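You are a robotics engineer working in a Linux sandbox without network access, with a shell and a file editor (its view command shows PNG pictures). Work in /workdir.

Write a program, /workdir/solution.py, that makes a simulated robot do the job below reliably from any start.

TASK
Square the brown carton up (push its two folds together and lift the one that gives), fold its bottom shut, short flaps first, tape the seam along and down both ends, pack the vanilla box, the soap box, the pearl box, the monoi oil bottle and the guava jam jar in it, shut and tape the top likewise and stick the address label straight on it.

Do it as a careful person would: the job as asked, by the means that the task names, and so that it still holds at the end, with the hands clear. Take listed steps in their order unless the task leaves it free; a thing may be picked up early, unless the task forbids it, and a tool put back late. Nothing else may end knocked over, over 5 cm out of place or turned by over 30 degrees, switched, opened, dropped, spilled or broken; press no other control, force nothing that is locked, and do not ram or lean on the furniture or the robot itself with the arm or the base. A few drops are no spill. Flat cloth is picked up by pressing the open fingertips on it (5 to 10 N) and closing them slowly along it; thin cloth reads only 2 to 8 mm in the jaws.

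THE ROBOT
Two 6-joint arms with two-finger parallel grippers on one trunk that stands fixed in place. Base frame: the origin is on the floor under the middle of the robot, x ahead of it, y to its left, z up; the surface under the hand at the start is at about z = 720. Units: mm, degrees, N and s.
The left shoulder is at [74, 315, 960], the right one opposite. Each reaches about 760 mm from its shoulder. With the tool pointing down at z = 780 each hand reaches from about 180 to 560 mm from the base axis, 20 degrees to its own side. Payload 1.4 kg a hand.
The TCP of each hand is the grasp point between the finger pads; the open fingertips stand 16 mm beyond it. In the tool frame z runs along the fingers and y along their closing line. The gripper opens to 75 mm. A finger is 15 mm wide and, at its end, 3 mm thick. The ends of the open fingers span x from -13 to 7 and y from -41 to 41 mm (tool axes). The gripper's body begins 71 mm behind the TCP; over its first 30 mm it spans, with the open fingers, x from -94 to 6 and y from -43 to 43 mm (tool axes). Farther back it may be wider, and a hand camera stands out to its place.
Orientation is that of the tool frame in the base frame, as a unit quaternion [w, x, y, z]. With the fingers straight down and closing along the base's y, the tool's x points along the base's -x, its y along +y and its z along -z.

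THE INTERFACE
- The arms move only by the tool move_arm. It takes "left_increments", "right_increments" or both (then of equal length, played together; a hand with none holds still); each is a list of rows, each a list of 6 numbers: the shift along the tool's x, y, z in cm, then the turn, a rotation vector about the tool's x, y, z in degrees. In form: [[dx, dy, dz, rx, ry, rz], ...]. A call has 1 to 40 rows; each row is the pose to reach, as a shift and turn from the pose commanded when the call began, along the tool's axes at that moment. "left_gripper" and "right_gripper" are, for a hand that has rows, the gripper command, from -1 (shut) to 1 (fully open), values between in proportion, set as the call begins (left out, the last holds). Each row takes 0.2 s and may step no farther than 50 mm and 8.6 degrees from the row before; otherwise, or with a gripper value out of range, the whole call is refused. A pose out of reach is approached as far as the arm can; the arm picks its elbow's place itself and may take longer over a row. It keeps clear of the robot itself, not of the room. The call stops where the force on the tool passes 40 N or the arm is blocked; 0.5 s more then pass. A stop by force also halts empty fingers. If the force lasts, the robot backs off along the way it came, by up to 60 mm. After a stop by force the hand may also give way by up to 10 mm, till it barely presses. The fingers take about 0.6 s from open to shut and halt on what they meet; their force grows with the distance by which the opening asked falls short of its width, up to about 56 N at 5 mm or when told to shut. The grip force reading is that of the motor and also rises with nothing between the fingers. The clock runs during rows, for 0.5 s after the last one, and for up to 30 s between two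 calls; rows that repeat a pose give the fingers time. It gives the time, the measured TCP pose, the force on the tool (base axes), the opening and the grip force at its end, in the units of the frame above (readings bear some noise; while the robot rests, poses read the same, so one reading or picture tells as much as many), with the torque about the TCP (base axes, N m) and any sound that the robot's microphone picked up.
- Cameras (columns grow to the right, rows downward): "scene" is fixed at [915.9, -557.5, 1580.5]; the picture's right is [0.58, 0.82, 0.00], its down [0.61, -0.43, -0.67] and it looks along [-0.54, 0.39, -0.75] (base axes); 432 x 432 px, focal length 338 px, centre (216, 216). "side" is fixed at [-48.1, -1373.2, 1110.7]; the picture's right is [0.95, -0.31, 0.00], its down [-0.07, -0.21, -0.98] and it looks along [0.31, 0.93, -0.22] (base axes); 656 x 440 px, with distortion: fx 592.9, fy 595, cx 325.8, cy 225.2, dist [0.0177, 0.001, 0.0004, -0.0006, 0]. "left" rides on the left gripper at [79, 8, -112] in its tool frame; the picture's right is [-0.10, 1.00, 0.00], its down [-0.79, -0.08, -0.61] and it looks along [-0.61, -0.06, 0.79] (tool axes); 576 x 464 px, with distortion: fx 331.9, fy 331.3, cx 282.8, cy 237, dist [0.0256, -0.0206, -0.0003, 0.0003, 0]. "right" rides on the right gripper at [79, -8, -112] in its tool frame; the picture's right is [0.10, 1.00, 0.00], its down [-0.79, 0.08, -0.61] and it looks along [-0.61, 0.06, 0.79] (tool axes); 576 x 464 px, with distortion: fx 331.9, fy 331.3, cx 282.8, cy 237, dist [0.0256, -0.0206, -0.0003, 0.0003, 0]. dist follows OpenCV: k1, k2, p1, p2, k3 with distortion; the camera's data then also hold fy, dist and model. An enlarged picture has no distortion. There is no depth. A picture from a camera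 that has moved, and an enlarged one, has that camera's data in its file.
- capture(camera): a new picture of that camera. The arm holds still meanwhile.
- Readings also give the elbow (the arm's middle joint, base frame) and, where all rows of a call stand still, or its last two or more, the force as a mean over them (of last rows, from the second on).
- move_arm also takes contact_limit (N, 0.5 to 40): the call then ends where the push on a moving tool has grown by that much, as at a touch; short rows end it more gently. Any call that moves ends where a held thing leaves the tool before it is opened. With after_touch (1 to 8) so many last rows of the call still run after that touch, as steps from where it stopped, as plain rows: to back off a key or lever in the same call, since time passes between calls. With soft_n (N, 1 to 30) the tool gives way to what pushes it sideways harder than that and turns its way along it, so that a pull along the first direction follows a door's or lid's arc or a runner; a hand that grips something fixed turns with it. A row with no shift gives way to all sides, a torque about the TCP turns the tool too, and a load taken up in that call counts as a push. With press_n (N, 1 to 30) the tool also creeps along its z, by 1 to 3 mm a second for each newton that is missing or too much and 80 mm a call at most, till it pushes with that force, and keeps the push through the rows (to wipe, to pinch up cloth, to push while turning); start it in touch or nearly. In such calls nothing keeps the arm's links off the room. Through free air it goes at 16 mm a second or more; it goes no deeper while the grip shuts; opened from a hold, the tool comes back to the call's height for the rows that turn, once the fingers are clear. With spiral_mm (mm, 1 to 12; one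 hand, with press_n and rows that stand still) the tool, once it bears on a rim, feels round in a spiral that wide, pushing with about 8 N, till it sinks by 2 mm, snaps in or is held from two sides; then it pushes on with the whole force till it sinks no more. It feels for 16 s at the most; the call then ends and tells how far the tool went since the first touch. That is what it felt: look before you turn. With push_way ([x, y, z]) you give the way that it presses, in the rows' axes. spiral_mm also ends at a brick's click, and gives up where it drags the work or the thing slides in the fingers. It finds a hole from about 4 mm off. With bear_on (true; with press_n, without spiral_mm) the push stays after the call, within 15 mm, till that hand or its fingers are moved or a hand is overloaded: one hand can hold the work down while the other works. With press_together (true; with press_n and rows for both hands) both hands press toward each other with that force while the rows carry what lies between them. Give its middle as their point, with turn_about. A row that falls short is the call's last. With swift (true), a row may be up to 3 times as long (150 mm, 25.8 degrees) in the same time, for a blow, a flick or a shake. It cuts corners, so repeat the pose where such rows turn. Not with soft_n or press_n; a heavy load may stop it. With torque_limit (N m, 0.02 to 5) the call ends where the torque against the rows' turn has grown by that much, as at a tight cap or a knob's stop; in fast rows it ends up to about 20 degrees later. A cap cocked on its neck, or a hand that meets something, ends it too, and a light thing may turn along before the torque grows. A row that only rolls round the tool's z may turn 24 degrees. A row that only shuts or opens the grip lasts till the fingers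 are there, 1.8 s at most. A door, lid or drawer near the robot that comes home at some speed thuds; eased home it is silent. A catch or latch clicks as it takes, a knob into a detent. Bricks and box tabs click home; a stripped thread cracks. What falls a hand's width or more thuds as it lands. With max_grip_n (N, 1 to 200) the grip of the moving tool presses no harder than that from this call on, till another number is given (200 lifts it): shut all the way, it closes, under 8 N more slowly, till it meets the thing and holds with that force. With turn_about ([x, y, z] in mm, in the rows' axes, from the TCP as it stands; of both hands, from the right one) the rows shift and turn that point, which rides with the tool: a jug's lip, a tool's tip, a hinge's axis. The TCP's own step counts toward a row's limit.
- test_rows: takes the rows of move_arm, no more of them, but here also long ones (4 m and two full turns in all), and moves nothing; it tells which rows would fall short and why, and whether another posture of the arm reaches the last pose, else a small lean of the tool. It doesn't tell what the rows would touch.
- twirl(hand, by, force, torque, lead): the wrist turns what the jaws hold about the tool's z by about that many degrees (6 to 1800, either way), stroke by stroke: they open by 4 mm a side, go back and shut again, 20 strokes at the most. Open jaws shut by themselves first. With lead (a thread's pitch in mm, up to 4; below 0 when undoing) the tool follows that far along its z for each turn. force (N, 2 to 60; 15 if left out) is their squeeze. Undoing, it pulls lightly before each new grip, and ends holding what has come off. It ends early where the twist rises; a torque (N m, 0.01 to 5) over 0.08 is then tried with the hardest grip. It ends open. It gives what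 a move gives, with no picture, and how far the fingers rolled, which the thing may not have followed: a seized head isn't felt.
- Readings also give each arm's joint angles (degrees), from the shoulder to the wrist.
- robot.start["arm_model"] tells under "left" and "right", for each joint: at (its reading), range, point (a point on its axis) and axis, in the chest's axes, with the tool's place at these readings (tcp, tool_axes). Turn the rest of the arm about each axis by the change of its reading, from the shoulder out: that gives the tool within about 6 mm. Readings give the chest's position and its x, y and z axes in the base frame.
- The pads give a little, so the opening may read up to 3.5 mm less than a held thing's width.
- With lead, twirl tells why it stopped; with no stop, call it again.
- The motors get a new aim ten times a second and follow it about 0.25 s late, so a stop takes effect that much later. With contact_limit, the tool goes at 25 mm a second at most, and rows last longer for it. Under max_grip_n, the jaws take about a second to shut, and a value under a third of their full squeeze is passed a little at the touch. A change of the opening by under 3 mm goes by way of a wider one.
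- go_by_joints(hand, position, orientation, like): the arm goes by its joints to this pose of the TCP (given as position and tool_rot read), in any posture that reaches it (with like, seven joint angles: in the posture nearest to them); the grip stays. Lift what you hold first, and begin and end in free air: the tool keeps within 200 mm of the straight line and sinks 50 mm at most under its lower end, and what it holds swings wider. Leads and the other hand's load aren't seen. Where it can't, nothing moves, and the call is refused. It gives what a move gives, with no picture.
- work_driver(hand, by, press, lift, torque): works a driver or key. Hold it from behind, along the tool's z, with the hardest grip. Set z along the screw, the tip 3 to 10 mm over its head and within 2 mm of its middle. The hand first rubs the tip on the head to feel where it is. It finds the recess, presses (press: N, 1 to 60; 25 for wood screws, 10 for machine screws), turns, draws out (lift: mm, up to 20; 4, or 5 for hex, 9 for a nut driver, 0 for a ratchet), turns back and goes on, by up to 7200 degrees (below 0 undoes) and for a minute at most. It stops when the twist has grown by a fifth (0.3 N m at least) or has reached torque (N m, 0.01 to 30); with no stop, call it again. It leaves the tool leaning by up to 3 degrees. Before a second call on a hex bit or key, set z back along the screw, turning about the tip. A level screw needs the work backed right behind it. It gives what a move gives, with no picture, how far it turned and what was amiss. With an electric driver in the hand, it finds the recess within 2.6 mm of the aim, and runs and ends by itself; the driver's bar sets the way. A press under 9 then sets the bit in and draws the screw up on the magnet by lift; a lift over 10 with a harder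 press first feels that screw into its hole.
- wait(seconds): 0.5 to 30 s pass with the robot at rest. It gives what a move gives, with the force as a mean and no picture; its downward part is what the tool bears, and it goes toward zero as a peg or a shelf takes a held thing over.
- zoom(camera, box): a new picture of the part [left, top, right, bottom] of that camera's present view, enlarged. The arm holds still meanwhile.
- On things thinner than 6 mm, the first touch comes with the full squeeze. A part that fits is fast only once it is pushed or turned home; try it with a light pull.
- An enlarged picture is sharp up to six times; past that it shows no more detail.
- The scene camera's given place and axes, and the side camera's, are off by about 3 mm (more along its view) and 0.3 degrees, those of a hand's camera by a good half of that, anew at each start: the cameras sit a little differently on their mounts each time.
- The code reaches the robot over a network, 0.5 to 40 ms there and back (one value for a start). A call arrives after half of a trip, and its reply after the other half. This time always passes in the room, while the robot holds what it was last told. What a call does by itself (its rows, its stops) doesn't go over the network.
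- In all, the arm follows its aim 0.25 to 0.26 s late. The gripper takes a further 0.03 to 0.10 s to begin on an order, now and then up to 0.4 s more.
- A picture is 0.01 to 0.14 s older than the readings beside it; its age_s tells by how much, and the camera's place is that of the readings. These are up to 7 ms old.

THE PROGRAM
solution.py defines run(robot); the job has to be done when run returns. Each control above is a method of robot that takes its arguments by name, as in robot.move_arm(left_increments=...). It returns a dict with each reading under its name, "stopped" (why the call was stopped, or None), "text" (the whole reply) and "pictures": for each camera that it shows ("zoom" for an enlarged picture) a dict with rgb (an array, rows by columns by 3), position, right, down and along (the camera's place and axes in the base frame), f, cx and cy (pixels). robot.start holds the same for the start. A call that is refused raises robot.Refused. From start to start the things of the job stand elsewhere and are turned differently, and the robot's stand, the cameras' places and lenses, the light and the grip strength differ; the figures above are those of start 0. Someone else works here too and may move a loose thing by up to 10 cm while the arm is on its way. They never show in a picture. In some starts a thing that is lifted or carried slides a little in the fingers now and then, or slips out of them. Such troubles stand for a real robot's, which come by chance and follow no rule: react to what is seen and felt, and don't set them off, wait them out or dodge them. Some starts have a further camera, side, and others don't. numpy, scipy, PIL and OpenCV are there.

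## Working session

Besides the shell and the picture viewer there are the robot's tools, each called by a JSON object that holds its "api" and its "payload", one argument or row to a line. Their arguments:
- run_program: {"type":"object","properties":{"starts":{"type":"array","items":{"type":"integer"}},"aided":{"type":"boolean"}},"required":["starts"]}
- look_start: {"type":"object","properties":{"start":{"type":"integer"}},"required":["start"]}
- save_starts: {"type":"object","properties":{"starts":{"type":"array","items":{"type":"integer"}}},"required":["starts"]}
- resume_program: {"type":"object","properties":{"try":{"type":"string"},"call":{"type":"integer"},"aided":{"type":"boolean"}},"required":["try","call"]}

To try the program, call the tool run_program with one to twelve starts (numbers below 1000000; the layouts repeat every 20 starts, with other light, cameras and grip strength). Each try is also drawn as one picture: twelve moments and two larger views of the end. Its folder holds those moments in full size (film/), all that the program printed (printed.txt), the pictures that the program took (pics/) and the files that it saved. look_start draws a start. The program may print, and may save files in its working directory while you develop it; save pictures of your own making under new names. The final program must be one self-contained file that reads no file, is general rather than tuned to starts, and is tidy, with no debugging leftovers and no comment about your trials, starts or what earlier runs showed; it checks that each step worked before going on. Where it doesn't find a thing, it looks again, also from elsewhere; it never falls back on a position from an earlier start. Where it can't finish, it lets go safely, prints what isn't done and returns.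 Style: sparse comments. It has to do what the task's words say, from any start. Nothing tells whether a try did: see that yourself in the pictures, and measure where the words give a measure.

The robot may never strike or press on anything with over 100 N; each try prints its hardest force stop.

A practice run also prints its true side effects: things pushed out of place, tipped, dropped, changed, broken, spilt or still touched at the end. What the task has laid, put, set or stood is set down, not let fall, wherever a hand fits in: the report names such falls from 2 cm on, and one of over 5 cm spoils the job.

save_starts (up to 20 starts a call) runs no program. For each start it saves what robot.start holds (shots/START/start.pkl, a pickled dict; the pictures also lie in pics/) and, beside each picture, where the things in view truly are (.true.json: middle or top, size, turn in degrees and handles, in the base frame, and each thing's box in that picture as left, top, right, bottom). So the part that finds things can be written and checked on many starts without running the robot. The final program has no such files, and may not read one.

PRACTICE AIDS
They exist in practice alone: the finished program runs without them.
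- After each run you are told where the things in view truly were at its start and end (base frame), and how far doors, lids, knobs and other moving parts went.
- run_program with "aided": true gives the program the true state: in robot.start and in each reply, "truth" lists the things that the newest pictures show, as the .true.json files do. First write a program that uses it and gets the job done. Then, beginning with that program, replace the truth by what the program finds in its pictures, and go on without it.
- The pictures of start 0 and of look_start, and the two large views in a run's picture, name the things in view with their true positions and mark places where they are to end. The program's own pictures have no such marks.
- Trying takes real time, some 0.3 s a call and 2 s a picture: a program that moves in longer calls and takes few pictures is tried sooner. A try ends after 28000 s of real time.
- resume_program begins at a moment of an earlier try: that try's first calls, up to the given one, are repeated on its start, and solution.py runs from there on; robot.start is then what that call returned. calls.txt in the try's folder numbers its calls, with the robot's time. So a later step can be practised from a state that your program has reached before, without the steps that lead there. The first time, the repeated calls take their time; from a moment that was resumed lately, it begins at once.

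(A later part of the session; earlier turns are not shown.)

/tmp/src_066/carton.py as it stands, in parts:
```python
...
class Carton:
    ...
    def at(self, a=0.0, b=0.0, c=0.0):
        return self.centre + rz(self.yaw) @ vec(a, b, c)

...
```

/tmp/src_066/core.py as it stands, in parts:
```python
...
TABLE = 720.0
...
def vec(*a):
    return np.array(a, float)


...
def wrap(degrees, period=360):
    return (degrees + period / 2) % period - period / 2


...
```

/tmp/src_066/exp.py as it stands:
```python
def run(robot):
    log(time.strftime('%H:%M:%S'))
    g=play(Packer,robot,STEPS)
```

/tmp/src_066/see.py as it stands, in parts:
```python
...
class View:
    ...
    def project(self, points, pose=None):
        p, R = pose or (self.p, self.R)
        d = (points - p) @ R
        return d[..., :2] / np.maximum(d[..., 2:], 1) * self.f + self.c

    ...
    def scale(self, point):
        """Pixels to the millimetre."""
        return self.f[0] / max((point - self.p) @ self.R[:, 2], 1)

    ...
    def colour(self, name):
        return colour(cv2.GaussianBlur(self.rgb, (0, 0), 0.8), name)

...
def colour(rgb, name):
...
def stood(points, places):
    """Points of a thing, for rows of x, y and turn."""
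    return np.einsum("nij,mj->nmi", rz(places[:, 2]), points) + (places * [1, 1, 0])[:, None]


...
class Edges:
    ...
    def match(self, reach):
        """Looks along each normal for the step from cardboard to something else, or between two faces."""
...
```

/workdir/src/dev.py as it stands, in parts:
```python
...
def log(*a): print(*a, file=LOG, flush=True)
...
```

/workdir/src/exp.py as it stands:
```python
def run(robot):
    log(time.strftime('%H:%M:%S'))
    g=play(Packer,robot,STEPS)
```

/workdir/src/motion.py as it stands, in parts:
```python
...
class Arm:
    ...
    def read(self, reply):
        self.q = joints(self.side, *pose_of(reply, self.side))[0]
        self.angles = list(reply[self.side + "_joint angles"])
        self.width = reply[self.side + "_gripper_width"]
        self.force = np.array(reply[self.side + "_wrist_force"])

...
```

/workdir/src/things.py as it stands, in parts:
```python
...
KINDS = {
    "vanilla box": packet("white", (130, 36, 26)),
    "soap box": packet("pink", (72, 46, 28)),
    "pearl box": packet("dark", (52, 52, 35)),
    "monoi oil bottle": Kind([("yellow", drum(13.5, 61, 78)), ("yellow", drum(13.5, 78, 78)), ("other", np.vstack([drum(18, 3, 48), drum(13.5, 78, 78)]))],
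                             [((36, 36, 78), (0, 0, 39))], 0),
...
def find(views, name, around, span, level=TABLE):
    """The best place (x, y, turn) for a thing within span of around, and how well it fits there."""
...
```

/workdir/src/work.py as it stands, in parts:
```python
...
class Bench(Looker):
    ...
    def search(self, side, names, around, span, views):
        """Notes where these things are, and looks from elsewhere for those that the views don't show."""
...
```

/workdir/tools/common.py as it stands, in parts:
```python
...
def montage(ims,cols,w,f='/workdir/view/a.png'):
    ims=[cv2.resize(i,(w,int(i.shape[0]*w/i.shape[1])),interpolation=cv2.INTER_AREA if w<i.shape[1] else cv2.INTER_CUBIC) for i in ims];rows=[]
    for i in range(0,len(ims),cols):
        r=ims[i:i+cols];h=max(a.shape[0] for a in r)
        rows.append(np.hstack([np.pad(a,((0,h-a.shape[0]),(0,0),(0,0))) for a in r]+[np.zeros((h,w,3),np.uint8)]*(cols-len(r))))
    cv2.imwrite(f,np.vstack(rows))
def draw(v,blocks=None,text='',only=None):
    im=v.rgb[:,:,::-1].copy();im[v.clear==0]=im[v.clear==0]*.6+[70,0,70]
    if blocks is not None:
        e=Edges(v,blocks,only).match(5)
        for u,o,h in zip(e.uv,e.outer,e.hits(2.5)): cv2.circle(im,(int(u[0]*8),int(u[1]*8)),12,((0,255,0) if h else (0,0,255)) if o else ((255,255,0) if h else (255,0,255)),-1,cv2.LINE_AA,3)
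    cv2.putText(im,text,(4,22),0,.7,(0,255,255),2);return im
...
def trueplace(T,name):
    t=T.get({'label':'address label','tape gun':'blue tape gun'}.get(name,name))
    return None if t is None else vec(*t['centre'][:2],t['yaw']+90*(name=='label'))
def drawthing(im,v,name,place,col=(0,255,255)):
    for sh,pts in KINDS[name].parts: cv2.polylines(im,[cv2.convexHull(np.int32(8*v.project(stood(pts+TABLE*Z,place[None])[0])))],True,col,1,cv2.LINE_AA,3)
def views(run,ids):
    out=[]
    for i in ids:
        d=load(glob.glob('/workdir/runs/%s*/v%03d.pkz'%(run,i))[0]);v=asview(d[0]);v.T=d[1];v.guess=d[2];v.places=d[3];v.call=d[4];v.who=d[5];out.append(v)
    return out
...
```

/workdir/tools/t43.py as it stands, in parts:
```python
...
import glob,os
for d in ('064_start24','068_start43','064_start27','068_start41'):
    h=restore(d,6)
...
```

```bash
cd /workdir; grep -c 'find_dropped' runs/0[5-7]*/log.txt | grep -v ':0'; cat > /tmp/a.py <<'E'
import glob,re,numpy as np
for d in sorted(glob.glob('runs/0[5-7]*')):
    try: L=open(d+'/log.txt').read().split('\n')
    except: continue
    last={};prev=''
    for l in L:
        for n,v in re.findall(r'\b(vani|soap|pear|mono|guav|addr|blue|brow)=([-\d,]+)',l):
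            v=np.array(list(map(float,v.split(','))))
            if n in last and np.hypot(*(v-last[n])[:2])>14 and abs(v[2]-last[n][2])<2 and (v[2] in(733,734,737,759,753,795,749,722) or n=='brow') and not re.search('drag|follow|lift|slide_flat|fold_long|raise_walls|put|lower|tape/roll|press',l):
                print(d[5:],n,last[n][:4],'->',v[:4],l[:60])
            last[n]=v
E
python3 /tmp/a.py | cut -c1-190; head -c 1500 runs/076_start71/calls.txt; grep -n 'heard\|held thing' runs/076_start71/log.txt | grep -v 'rip\|snap' | cut -c1-250 | head
```

```text
runs/059_start0/log.txt:2
runs/076_start71/log.txt:4
055_start0 brow [341. -58. 861. 160.] -> [428. -52. 861. 159.] m252 t463 pack_all/pack/stow r e0,0,0 F2,0,2 w35 brow=428,-5
055_start0 brow [439. -31. 860. 158.] -> [452. -20. 861. 157.] m255 t472 pack_all/pack/stow r e0,0,0 F0,-1,5 w44 brow=452,-
059_start0 brow [443. 179. 777. -31.] -> [457. 171. 777. -30.] m308 t544 pack_all/pack/stow l e0,-1,0 F1,-1,-1 w45 brow=457
059_start0 brow [ 439. -300.  777.  180.] -> [ 442. -316.  777. -178.] m452 t792 seal/shut_long/crease_long l e0,-4,-6 F3,-2,1 w0 r
063_start25 brow [ 349.  -27.  861. -177.] -> [ 295.  -28.  861. -179.] m268 t479 seal/tape l e2,0,2 F0,-3,2 blue=448,-117,1022,-17,
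064_start21 blue [ 379. -428.  749.    8.] -> [ 412. -460.  749.   16.] m611 t1065 fetch_gun/pick r e41,-15,33 F-2,3,14  blue=412,-4
064_start21 blue [ 418. -461.  749.   16.] -> [ 409. -443.  749.    2.] m616 t1072 fetch_gun/pick r e-9,6,-7 F0,1,-1  blue=409,-443,
064_start24 brow [ 417.  -51.  861. -174.] -> [ 504.  -39.  861. -177.] m289 t524 pack/stow r e0,0,0 F0,0,5 w35  brow=504,-39,861,-1
064_start24 brow [ 504.  -42.  861. -177.] -> [ 449.   -6.  861. -174.] m293 t535 arrive/travel r e-2,-4,-17 F1,-1,-2  brow=449,-6,8
064_start29 brow [369.  24. 778. 149.] -> [402.  -6. 778. 157.] m346 t632 pack/stow l e-1,-6,7 F-2,0,3 w45  brow=402,-6,778,
064_start31 brow [290.  35. 778. 111.] -> [298.  13. 778. 114.] m330 t610 pack/stow l e0,-2,-2 F0,0,1 w45  brow=298,13,778,1
064_start31 blue [ 517. -367.  749.    6.] -> [ 536. -368.  749.    7.] m707 t1280 fetch_gun/pick r e36,2,46 F-4,1,15  blue=536,-368
064_start31 blue [ 536. -368.  749.    7.] -> [ 525. -384.  749.    5.] m712 t1285 fetch_gun/pick r e-9,-5,-7 F2,1,-1  blue=525,-384
067_start24 brow [441.  29. 914.  -5.] -> [443.  46. 915.  -6.]    P 466.6 l p441,61,935 q12,26,108,22,37,95 told416,22,956 
068_start41 vani [ 448. -581.  733.    2.] -> [ 430. -652.  733.    2.] m320 t589 take_good/pick r e1,0,1 F-2,0,0  vani=430,-652,733
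068_start44 soap [423. 372. 734. -88.] -> [367. 417. 734. -87.] m327 t592 take_good/pick l e0,1,1 F1,0,1  soap=367,417,734,-
068_start44 soap [367. 417. 734. -87.] -> [356. 426. 734. -87.] m328 t593 take_good/pick l e0,1,0 F0,-1,2  soap=356,426,734,
076_start63 vani [ 696. -559.  733.   -4.] -> [ 772. -616.  733.   -5.] m275 t511 take_good/pick r e1,-3,3 F-4,2,0  vani=772,-616,73
1 1.5 s move_arm
2 3.3 s move_arm
3 3.3 s zoom
4 4.5 s zoom
5 4.8 s zoom
6 8.1 s move_arm
7 8.1 s capture
8 11.1 s move_arm
9 11.2 s capture
10 16.0 s move_arm
11 16.0 s capture
12 18.5 s move_arm
13 18.5 s capture
14 22.1 s move_arm
15 22.2 s capture
16 24.8 s move_arm
17 24.9 s capture
18 27.1 s move_arm
19 27.1 s capture
20 31.5 s move_arm
21 34.3 s move_arm
22 34.3 s capture
23 36.6 s move_arm
24 36.6 s capture
25 41.7 s move_arm
26 41.7 s capture
27 44.2 s move_arm
28 44.2 s capture
29 46.5 s move_arm
30 46.5 s capture
31 50.8 s move_arm
32 50.8 s capture
33 53.0 s move_arm
34 53.1 s capture
35 57.7 s move_arm
36 57.8 s zoom
37 66.5 s move_arm
38 66.5 s capture
39 67.9 s move_arm
40 68.0 s capture
41 69.8 s move_arm
42 69.8 s zoom
43 78.1 s move_arm
44 78.2 s capture
45 79.4 s move_arm
46 79.4 s capture
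47 81.8 s move_arm
48 81.8 s zoom
49 87.6 s move_arm
50 90.4 s move_arm
51 90.4 s zoom
52 90.5 s capture
53 90.5 s capture
54 92.4 s move_arm
55 93.1 s move_arm
56 93.9 s move_arm
57 95.2 s move_arm
58 96.2 s move_arm
59 97.1 s move_arm
60 98.0 s move_arm
61 99.2 s move_arm
62 100.1 s move_arm
63 101.1 s move_arm
64 102.2 s move_arm
65 103.8 s move_arm
66 105.5 s move_arm
67 107.3 s move_arm
68 109.1 s move_arm
69 110.2 s move_arm
70 113.0 s move_arm
71 115.0 s move_arm
72 117.6 s move_arm
73 118.7 s move_arm
74 120.5 s move_arm
75 122.2 s move_arm
76 152.7 s wait
77 155.5 s move_arm
78 157.7 s move_arm
79 157.7 s zoom
80 161.4 s move_arm
81 166.9 s move_arm
82 167.0 s zo714:  ! 673.3 ['head pan, tilt: [-0.3, 60.9]', 'stopped in row 7 (left hand): the held thing left the tool; the commanded pose is now the measured one']
745:  ! 690.7 ['head pan, tilt: [-0.3, 60.9]', 'stopped in row 2 (left hand): the held thing left the tool; the commanded pose is now the measured one']
```

```bash
cd /workdir; cat > /tmp/a.py <<'E'
exec(open('tools/common.py').read())
V=views('076_start71',[1,82,83,85,86,87,90])+views('076_start63',[65,66,67,68,69])
montage([draw(v,None,str(v.id)) for v in V],4,380)
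print([ (v.id,v.p) for v in V if v.name=='scene'])
E
python3 /tmp/a.py
```

```text
[(1, array([  19.7,   -0.3, 1488.5])), (87, array([  18.7,   -3. , 1484.1])), (67, array([ 118. ,  437.6, 1768.2])), (69, array([ 118. ,  437.6, 1768.2]))]
```

View /workdir/view/a.png

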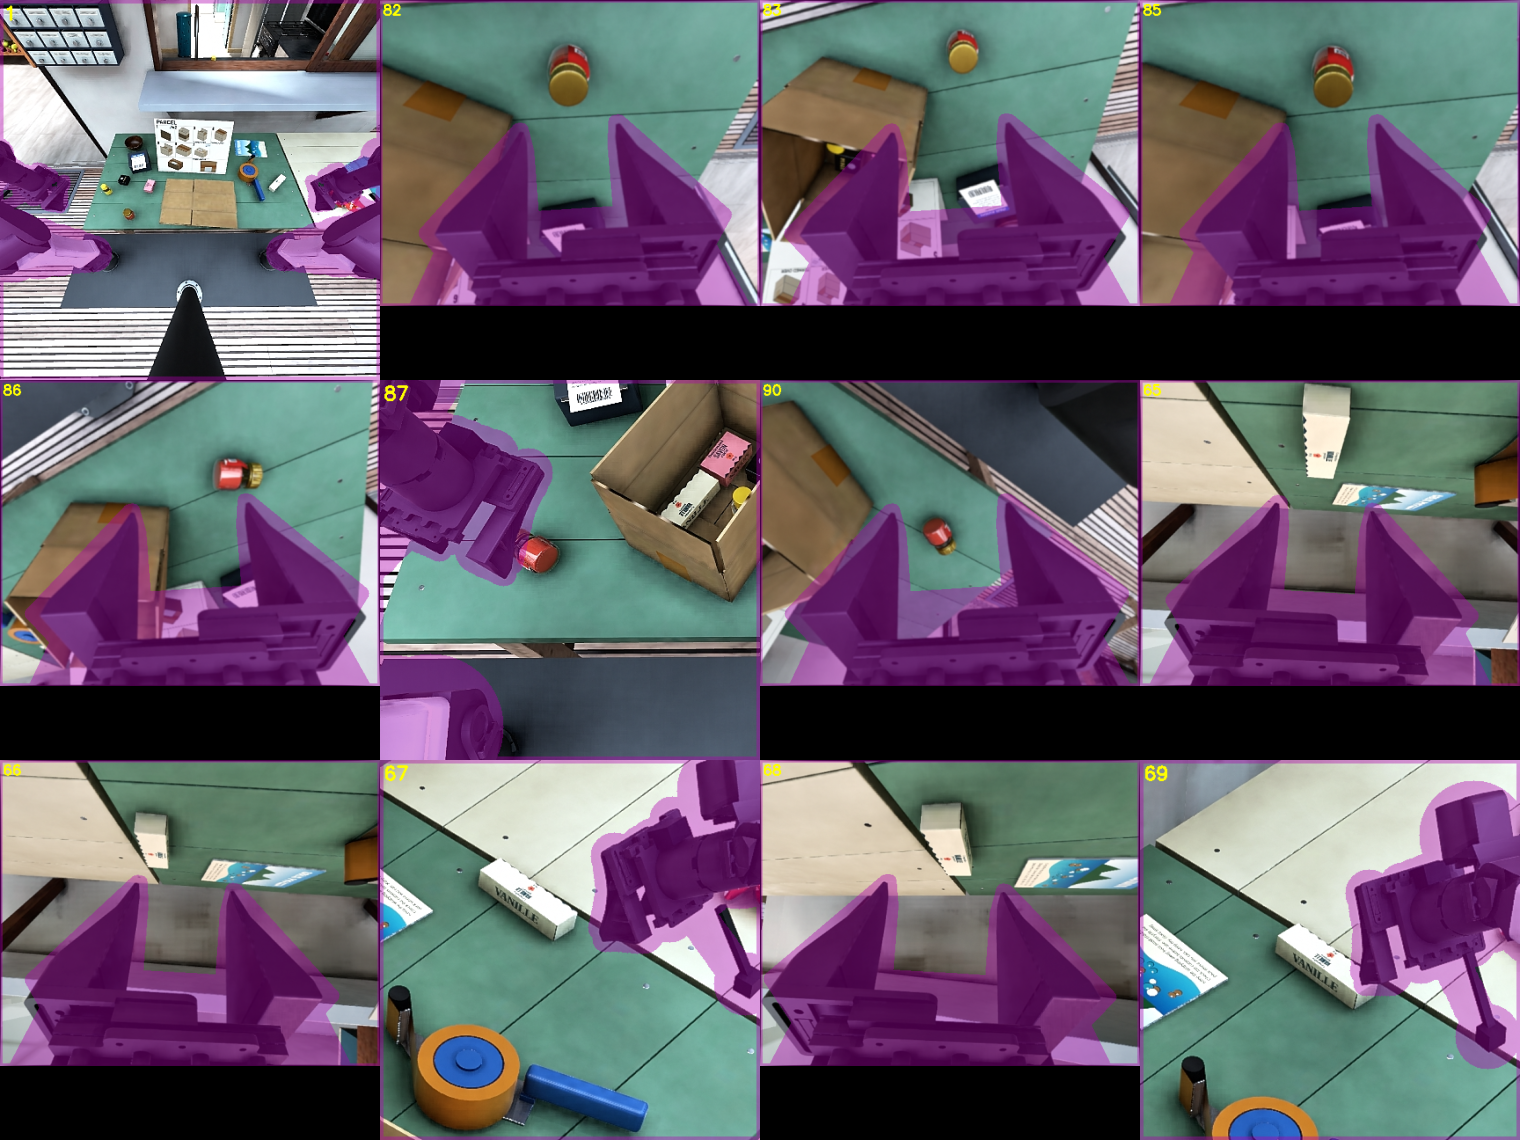

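```bash
cd /workdir; grep -B3 -A3 'find_dropped' runs/059_start0/log.txt | cut -c1-150; grep -B3 'held thing left' runs/05*/log.txt runs/04*/log.txt | cut -c1-190 | head -20
cat > tools/t44.py <<'E'
"""find() on every logged search: t44.py [names]"""
exec(open('tools/common.py').read())
import re as _re
CASES=[]
for d in sorted(glob.glob('runs/064_*')+glob.glob('runs/068_*')+glob.glob('runs/076_*')):
    seen=set()
    for l in open(d+'/log.txt'):
        m=_re.match(r'  find (.*?) \[(.*?)\] ([\d.-]+) v(\[.*\])',l)
        if m and (m[1],m[4]) not in seen and '62' not in d[-2:]: seen.add((m[1],m[4]));CASES.append((d[5:],m[1],eval(m[4]),float(m[3])))
def case(run,name,ids):
    V=views(run,ids);T=V[-1].T;t=T.get({'label':'address label','tape gun':'blue tape gun'}.get(name,name))
    if t is None or t['centre'][2]>800 or (t.get('tilt',0)>20 and name!='label'): return None
    return V,trueplace(T,name)
def test(names,wide=True):
    rng=np.random.default_rng(0)
    for name in names:
        out=[];t0=time.time()
        for run,n,ids,q0 in CASES:
            if n!=name: continue
            c=case(run,n,ids)
            if c is None: continue
            V,t=c;per=KINDS[name].period
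            p,q=find(V,name,t+np.r_[rng.uniform(-60,60,2),rng.uniform(-90,90)],(150,150,180))
            out.append((np.hypot(*(p-t)[:2]),abs(wrap(p[2]-t[2],per)) if per else 0,q,run[-2:]+':'+str(ids[0])))
        a=np.array([o[:3] for o in out])
        print(name,len(a),'err med %.1f p90 %.1f'%tuple(np.percentile(a[:,0],(50,90))),'q p10 %.2f med %.2f'%tuple(np.percentile(a[:,2],(10,50))),'%.2fs'%((time.time()-t0)/len(a)),' '.join('%s e%d/%d q%.2f'%(o[3],*o[:3]) for o in out if o[0]>7 or o[1]>5 or o[2]<0.36))
if __name__=='__main__': test(sys.argv[1:] or list(KINDS)[:7])
E
OMP_NUM_THREADS=1 python3 tools/t44.py
```

```text
  ! 392.7 ['stopped in row 3 (right hand): the held thing left the tool; the commanded pose is now the measured one']
m211 t393 seal l e-6,-1,6 F-5,2,-3 w0 blue=436,-374,749,8,0
m212 t397 seal/home/travel l e-1,0,1 F2,0,2 w0 
m214 t399 seal/find_dropped r e0,-1,-1 F1,0,-1 w59 blue=436,-363,749,4,0
m215 t402 al/find_dropped/look/arrive/travel r e0,0,0 F-1,-1,0 w75 
  find tape gun [ 435.6 -366.1    3.8] 0.45 v[53, 54]
m218 t405 seal/taped/home/travel r e0,1,0 F2,-2,2 w75 
  fit_carton share 0.94 doubt 0.4
runs/050_start0/log.txt-m174 t322 tape_/tape/pick/settle r e4,-2,2 F-1,0,2 w50 
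runs/050_start0/log.txt-m175 t323 tape_/tape/pick/settle r e-1,2,-1 F0,-1,-1 w50 
runs/050_start0/log.txt-m177 t327 tape_/tape/pick r e12,-2,8 F1,0,-5 w21 blue=435,-372,778,12,12
runs/050_start0/log.txt:  ! 329.3 ['stopped in row 6 (right hand): the held thing left the tool; the commanded pose is now the measured one']
--
runs/054_start0/log.txt-m241 t446 ack_all/pack/take_good/pick/settle r e4,-1,2 F-4,2,0 w57 
runs/054_start0/log.txt-m242 t447 ack_all/pack/take_good/pick/settle r e0,-1,0 F3,-2,-1 w57 
runs/054_start0/log.txt-m244 t451 pack_all/pack/take_good/pick r e-1,-2,-6 F-1,1,-2 w35 vani=491,-577,770,178,0
runs/054_start0/log.txt:  ! 453.0 ['stopped in row 2 (right hand): the held thing left the tool; the commanded pose is now the measured one']
--
runs/059_start0/log.txt-m206 t381 seal/tape/roll blue=232,-115,1105,3,90
runs/059_start0/log.txt-m207 t383 seal/tape l e-4,-4,8 F-4,2,-1 w0 
runs/059_start0/log.txt-m208 t390 seal/tape/put/arrive/travel r e-3,0,-1 F-2,1,-3 w21 blue=424,-369,846,10,1
runs/059_start0/log.txt:  ! 392.7 ['stopped in row 3 (right hand): the held thing left the tool; the commanded pose is now the measured one']
vanilla box 56 err med 5.5 p90 97.2 q p10 0.13 med 0.60 0.87s 24:66 e10/0 q0.55 27:68 e10/1 q0.50 31:59 e13/0 q0.64 41:71 e24/5 q0.31 43:24 e120/0 q0.16 43:23 e7/0 q0.70 44:25 e1/1 q0.36 44:62 e16/1 q0.33 51:25 e7/0 q0.66 51:59 e9/0 q0.65 63:66 e94/5 q0.12 63:66 e72/21 q0.13 63:68 e47/0 q0.30 63:68 e118/5 q0.19 63:69 e150/3 q0.16 63:70 e97/4 q0.10 63:71 e70/3 q0.11 63:72 e96/3 q0.10 63:73 e78/2 q0.12 63:74 e108/3 q0.11 71:58 e14/0 q0.66 75:24 e130/13 q0.15
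soap box 30 err med 2.4 p90 5.5 q p10 0.44 med 0.56 0.82s 23:21 e9/0 q0.44
pearl box 83 err med 3.1 p90 6.2 q p10 0.27 med 0.38 0.69s 24:21 e3/2 q0.32 27:83 e144/6 q0.20 27:83 e192/14 q0.23 27:86 e0/1 q0.35 27:86 e0/1 q0.35 29:21 e5/1 q0.28 31:21 e2/1 q0.29 31:74 e1/0 q0.31 31:75 e3/0 q0.26 31:78 e2/1 q0.30 31:79 e3/0 q0.26 31:82 e2/0 q0.31 31:83 e3/0 q0.26 31:86 e36/3 q0.32 31:86 e1/1 q0.30 31:87 e3/0 q0.26 41:21 e0/0 q0.26 44:21 e6/0 q0.32 44:20 e7/1 q0.42 44:81 e1/1 q0.36 51:21 e1/0 q0.31 51:73 e2/3 q0.28 51:74 e1/5 q0.30 51:77 e3/0 q0.29 51:78 e1/4 q0.29 51:81 e2/0 q0.27 51:82 e1/3 q0.31 51:85 e2/0 q0.27 51:86 e1/3 q0.32 51:89 e2/0 q0.27 51:90 e2/1 q0.29 66:21 e0/1 q0.33 66:88 e29/9 q0.30 66:88 e4/1 q0.33 66:91 e29/0 q0.28 66:91 e4/0 q0.32 66:92 e3/5 q0.33 66:95 e28/0 q0.30 66:95 e4/0 q0.34 71:21 e4/3 q0.35
monoi oil bottle 24 err med 2.5 p90 4.3 q p10 0.52 med 0.64 0.37s 
guava jam jar 26 err med 2.6 p90 5.0 q p10 0.42 med 0.46 0.59s 23:21 e9/0 q0.41
label 22 err med 2.8 p90 7.0 q p10 0.45 med 0.54 1.25s 23:21 e8/1 q0.42 24:21 e7/0 q0.45 66:137 e7/0 q0.54
tape gun 50 err med 4.1 p90 10.2 q p10 0.48 med 0.55 1.22s 27:53 e79/167 q0.45 29:50 e7/1 q0.50 31:47 e8/0 q0.58 31:122 e12/1 q0.53 31:136 e81/163 q0.53 31:143 e83/164 q0.54 31:144 e10/0 q0.60 31:158 e7/1 q0.57 44:50 e7/1 q0.51 47:54 e7/1 q0.54 71:46 e11/0 q0.55
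```

```bash
cd /workdir; cat > /tmp/a.py <<'E'
exec(open('tools/t44.py').read().replace("__name__=='__main__'","0"))
def crop(run,name,i,shade):
    V,t=case(run,name,[i]);v=V[0];u=v.project(vec(*t[:2],TABLE+15));r=int(90*v.scale(vec(*t[:2],TABLE)))
    im=v.rgb[:,:,::-1].copy();drawthing(im,v,name,t);m=cv2.cvtColor(np.uint8(255*v.colour(shade)),cv2.COLOR_GRAY2BGR)
    f=lambda im:cv2.getRectSubPix(im,(2*r,2*r),tuple(map(float,u)))
    hsv=cv2.cvtColor(np.float32(v.rgb)/255,cv2.COLOR_RGB2HSV)
    pts=stood(np.mgrid[-20:21:5,-14:15:4,0:1].reshape(3,-1).T+vec(0,0,TABLE+KINDS[name].size[2]),t[None])[0]
    print(run,i,np.percentile(v.at(hsv,pts),(20,50,80),0)[:,1:].T.ravel()*100)
    return [f(im),f(m)]
ims=[]
for run,i in(('064_start31',74),('068_start51',73),('076_start66',88),('064_start27',83),('064_start29',20),('068_start41',20)): ims+=crop(run,'pearl box',i,'dark')
for run,i in(('068_start41',71),('068_start44',62),('076_start63',65),('076_start71',58),('076_start75',24),('068_start43',24)): ims+=crop(run,'vanilla box',i,'white')
montage(ims,8,180)
E
python3 /tmp/a.py
```

```text
064_start31 74 [ 7.7 12.2 52.4  8.6 12.7 36.8]
068_start51 73 [16.  22.6 41.8  8.5 10.6 27.6]
076_start66 88 [20.5 28.6 40.   4.8  9.8 27. ]
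064_start27 83 [15.7 21.  23.4 23.8 32.  44.8]
064_start29 20 [0. 0. 0. 0. 0. 0.]
068_start41 20 [0. 0. 0. 0. 0. 0.]
068_start41 71 [11.6 12.4 24.9 41.6 85.5 87.5]
068_start44 62 [ 3.5  5.1  9.4 71.1 84.3 86.3]
076_start63 65 [  9.4  11.8  15.   86.3  99.8 100. ]
076_start71 58 [ 6.3  7.5  7.9 70.2 94.1 95.2]
076_start75 24 [ 1.7  2.6 13.  55.1 90.6 92.5]
068_start43 24 [11.8 13.4 14.1 81.  91.8 93.3]
```

View /workdir/view/a.png

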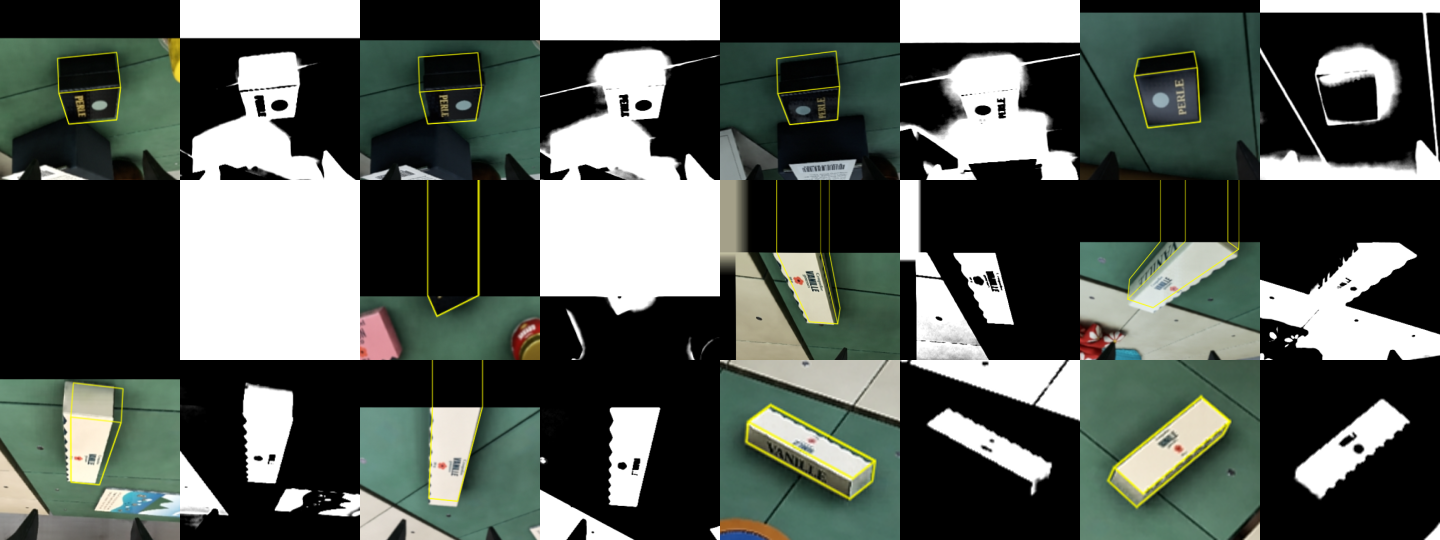

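```bash
cd /workdir; wc -l src/*.py; ls runs | tail -12; cat b.sh; nproc
```

```text
    68 src/body.py
     1 src/cal_dev.py
   155 src/carton.py
   182 src/core.py
   114 src/dev.py
     3 src/exp.py
   115 src/eyes.py
   395 src/fold.py
    27 src/job.py
   352 src/motion.py
   281 src/pack.py
   212 src/see.py
   288 src/tape.py
   153 src/things.py
   209 src/work.py
  2555 total
068_start51
070_start24
071_start24
072_start0
073_start24
074_start24
075_start24
076_start62
076_start63
076_start66
076_start71
076_start75
#!/bin/bash
cd /workdir; cat src/{core,body,motion,see,carton,eyes}.py $(for f in things work fold tape pack job; do ls src/$f.py 2>/dev/null; done) src/dev.py ${@:-src/exp.py} > solution.py; python3 -m py_compile solution.py
2
```

```bash
cd /workdir; cat src/things.py
```

```text
# The loose things

def slab(size, centre):
    return corners((vec(*centre), np.eye(3), vec(*size) / 2))


def drum(radius, low, high, x=0.0, y=0.0):
    ring = rz(np.arange(0, 360, 22.5)) @ X * radius * 1.012 + vec(x, y, 0)
    return np.vstack([ring + z * Z for z in {low, high}])


class Kind:
    """What a thing looks like, as convex parts of one colour each, and the blocks that it fills; z = 0 is its foot."""

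    def __init__(self, parts, solids, period, weight=0.8, middle=(0, 0, 20)):
        self.parts, self.solids, self.period, self.weight, self.middle = parts, solids, period, weight, vec(*middle)
        self.size = vec(*solids[0][0])
        self.filling = np.vstack([block_balls(block, 24) for block in self.blocks(0 * X, 0)])

    def blocks(self, place, level=TABLE):
        return [(vec(*place[:2], level) + rz(place[2]) @ centre, rz(place[2]), vec(*size) / 2) for size, centre in self.solids]

    def balls(self, hold):
        return placed(self.filling, *hold)


def standing(place, level=TABLE):
    return vec(*place[:2], level), rz(place[2])


def packet(shade, size):
    solid = size, (0, 0, size[2] / 2)
    return Kind([(shade, slab((*size[:2], 0), (0, 0, size[2]))), ("other", slab(*solid))], [solid], 90 if size[0] == size[1] else 180)


HANDLE = (133, 22, 32), (-86.5, -17, 29)
ROLL = drum(54, 5, 53, 37.5, 8.5)
TAPE = ("orange", ROLL), ("orange", drum(12, 5, 53, 141.5, -50.5))
KINDS = {
    "vanilla box": packet("white", (130, 36, 26)),
    "soap box": packet("pink", (72, 46, 28)),
    "pearl box": packet("dark", (52, 52, 35)),
    "monoi oil bottle": Kind([("yellow", drum(13.5, 61, 78)), ("yellow", drum(13.5, 78, 78)), ("other", np.vstack([drum(18, 3, 48), drum(13.5, 78, 78)]))],
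                             [((36, 36, 78), (0, 0, 39))], 0),
    "guava jam jar": Kind([("gold", drum(19, 48, 66)), ("warm", np.vstack([drum(23, 4, 38), drum(19, 66, 66)])), ("red", drum(23, 4, 40))],
                          [((46, 46, 66), (0, 0, 33))], 0),
    "label": Kind([("white", slab((98, 76, 0), (-8, 0, 75))), ("blue", slab((16, 76, 0), (49, 0, 75)))],
                  [((140, 116, 74), (26, 0, 37)), ((114, 76, 2), (0, 0, 75))], 360),
    "tape gun": Kind([("blue", drum(37, 53, 53, 37.5, 8.5)), ("blue", slab(*HANDLE)), ("tape", ROLL)],
                     [HANDLE, ((86, 86, 58), (37.5, 8.5, 29)), ((70, 60, 54), (120, -33, 27))], 360, 4.2, (20, 0, 29)),
}
GOODS = list(KINDS)[:5]
COMPASS = (rz(np.arange(7, 360, 15)) @ X)[:, :2]


def contrast(view, shade, points, reach):
    """How well the outline of a convex part has its colour within and not without: the sum and what of it is seen."""
    uv = view.project(points)
    ring = np.take_along_axis(uv, (uv @ COMPASS.T).argmax(1)[..., None], 1)
    edge = np.roll(ring, -1, 1) - ring
    length = np.linalg.norm(edge, axis=2)
    out = unit(edge[..., ::-1] * [1, -1])[:, :, None] * reach
    line = ring[:, :, None] + edge[:, :, None] * np.linspace(0.1, 0.9, 5)[:, None]
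    image = view.soft(shade, 0.5 * reach)
    inner, outer = (cv2.remap(image, np.float32(line + k * out).reshape(len(uv), -1, 2), None, cv2.INTER_LINEAR) for k in (-1, 1))
    seen = inner[..., 1] * outer[..., 1] * np.repeat(length / (5 * length.sum(1, keepdims=True) + 1e-9), 5, 1)
    return ((inner[..., 0] - outer[..., 0]) * seen).sum(1), seen.sum(1)


def likeness(views, parts, stand, reach):
    """For each trial pose, how well all parts show in all views; stand puts a part's points there."""
    total, seen = 0, 0.5
    for shade, points in parts:
        points = stand(points)
        for view in views:
            scale = view.scale(points.reshape(-1, 3).mean(0))
            value, share = contrast(view, shade, points, np.clip(round(2 * reach * scale) / 2, 1.5, 14))
            total, seen = total + value, seen + share
    return total / np.maximum(seen, 0.8 * len(parts))


def find(views, name, around, span, level=TABLE):
    """The best place (x, y, turn) for a thing within span of around, and how well it fits there."""
    kind = KINDS[name]
    around, span = vec(*around), np.minimum(span, (1e3, 1e3, kind.period / 2))
    shade, points = kind.parts[0]
    middle = points[points[:, 2] > points[:, 2].max() - 1].mean(0) + level * Z
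    probes = middle + 0.6 * (points[points[:, 2] > points[:, 2].max() - 1] + level * Z - middle)
    steps = [np.arange(-np.floor(s / d), np.floor(s / d) + 1) * d for s, d in zip(span, (7, 7, 8 if kind.size[0] > 60 else 15))]
    grid = around + np.stack(np.meshgrid(*steps), -1).reshape(-1, 3)
    spots = stood(probes[::max(len(probes) // 4, 1)], grid)
    filled = np.max([v.at(v.soft(shade, 2).prod(-1), spots).mean(1) for v in views], 0)
    grid = grid[np.argsort(-filled)[:min((filled > 0.3).sum(), 4000)]]
    views = [v for v in views if len(grid) and v.at(v.clear, stood(middle[None], grid)).any()]
    if not views:
        return around, 0.0

    def score(reach):
        return lambda places: likeness(views, kind.parts, lambda points: stood(points + level * Z, places), reach)

    place = grid[score(5)(grid).argmax()]
    turn = 3 * (kind.period > 0)
    place = climb(score(3), place, (4, 4, 2 * turn), (2, 2, 3), 1)[0]
    place = climb(score(1.5), place, (2, 2, turn), (1, 1, 1.5), 3)[0]
    return place, score(2.5)(place[None])[0]


def find_gun(view, pose, hold):
    """How the gun lies between the fingers, in which it may have slid and swung, and how well its tape fits there."""
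    def holds(rows):
        return ry(rows[:, 2]) @ hold[0] + rows[:, :1] * X + rows[:, 1:2] * Z, ry(rows[:, 2]) @ hold[1]

    def score(reach):
        def value(rows):
            p, R = holds(rows)
            p, R = pose[0] + p @ pose[1].T, pose[1] @ R
            return (likeness([view], TAPE, lambda points: np.einsum("nij,mj->nmi", R, points) + p[:, None], reach)
                    - ((rows / (70, 70, 70)) ** 2).sum(1))
        return value

    row = climb(score(4), (0, 0, 0), (16, 16, 12), (4, 4, 1.5), 1)[0]
    row, quality = climb(score(2), row, (4, 4, 2), (2, 2, 1), 3)
    return tuple(part[0] for part in holds(row[None])), quality


def table_edge(views, covering=None):
    """The x of the table's near edge, where its colour begins; what lies under the covering block tells nothing."""
    points = np.moveaxis(np.mgrid[100:480:3, -500:601:15, TABLE:TABLE + 1, 0:1], 0, -1)[:, :, 0]
    bare = block_gap(points, [covering]) > 12 if covering else 1
    gain = sum((v.at((v.colour("table") - 0.25) * v.clear, points[..., 0, :3]) * bare).sum(1) for v in views)
    return points[np.cumsum(gain[::-1])[::-1].argmax(), 0, 0, 0]


def poster_foot(views, guess):
    """The place of the line on which the poster stands."""
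    line = np.arange(-150, 151, 10.0)[:, None] * Y + TABLE * Z
    whites = [v.colour("white") * v.clear for v in views]
    greens = [v.colour("table") * v.clear for v in views]

    def score(places):
        sheet, before = stood(line + vec(3, 0, 6), places), stood(line - 7 * X, places)
        return sum((v.at(white, sheet) * v.at(green, before)).mean(1) for v, white, green in zip(views, whites, greens))

    place, value = climb(score, guess, (70, 0, 14), (5, 1, 2), 2)
    return place if value > 0.4 else guess - 25 * X


def poster_blocks(foot):
    """The leaning poster, and the shelf and what else stands behind it."""
    R, p = rz(foot[2]) @ ry(24), vec(*foot[:2], TABLE)
    return [(p + R @ vec(40, 0, 170), R, vec(40, 255, 170)), (p + vec(330, 0, 300), np.eye(3), vec(180, 900, 300))]
```

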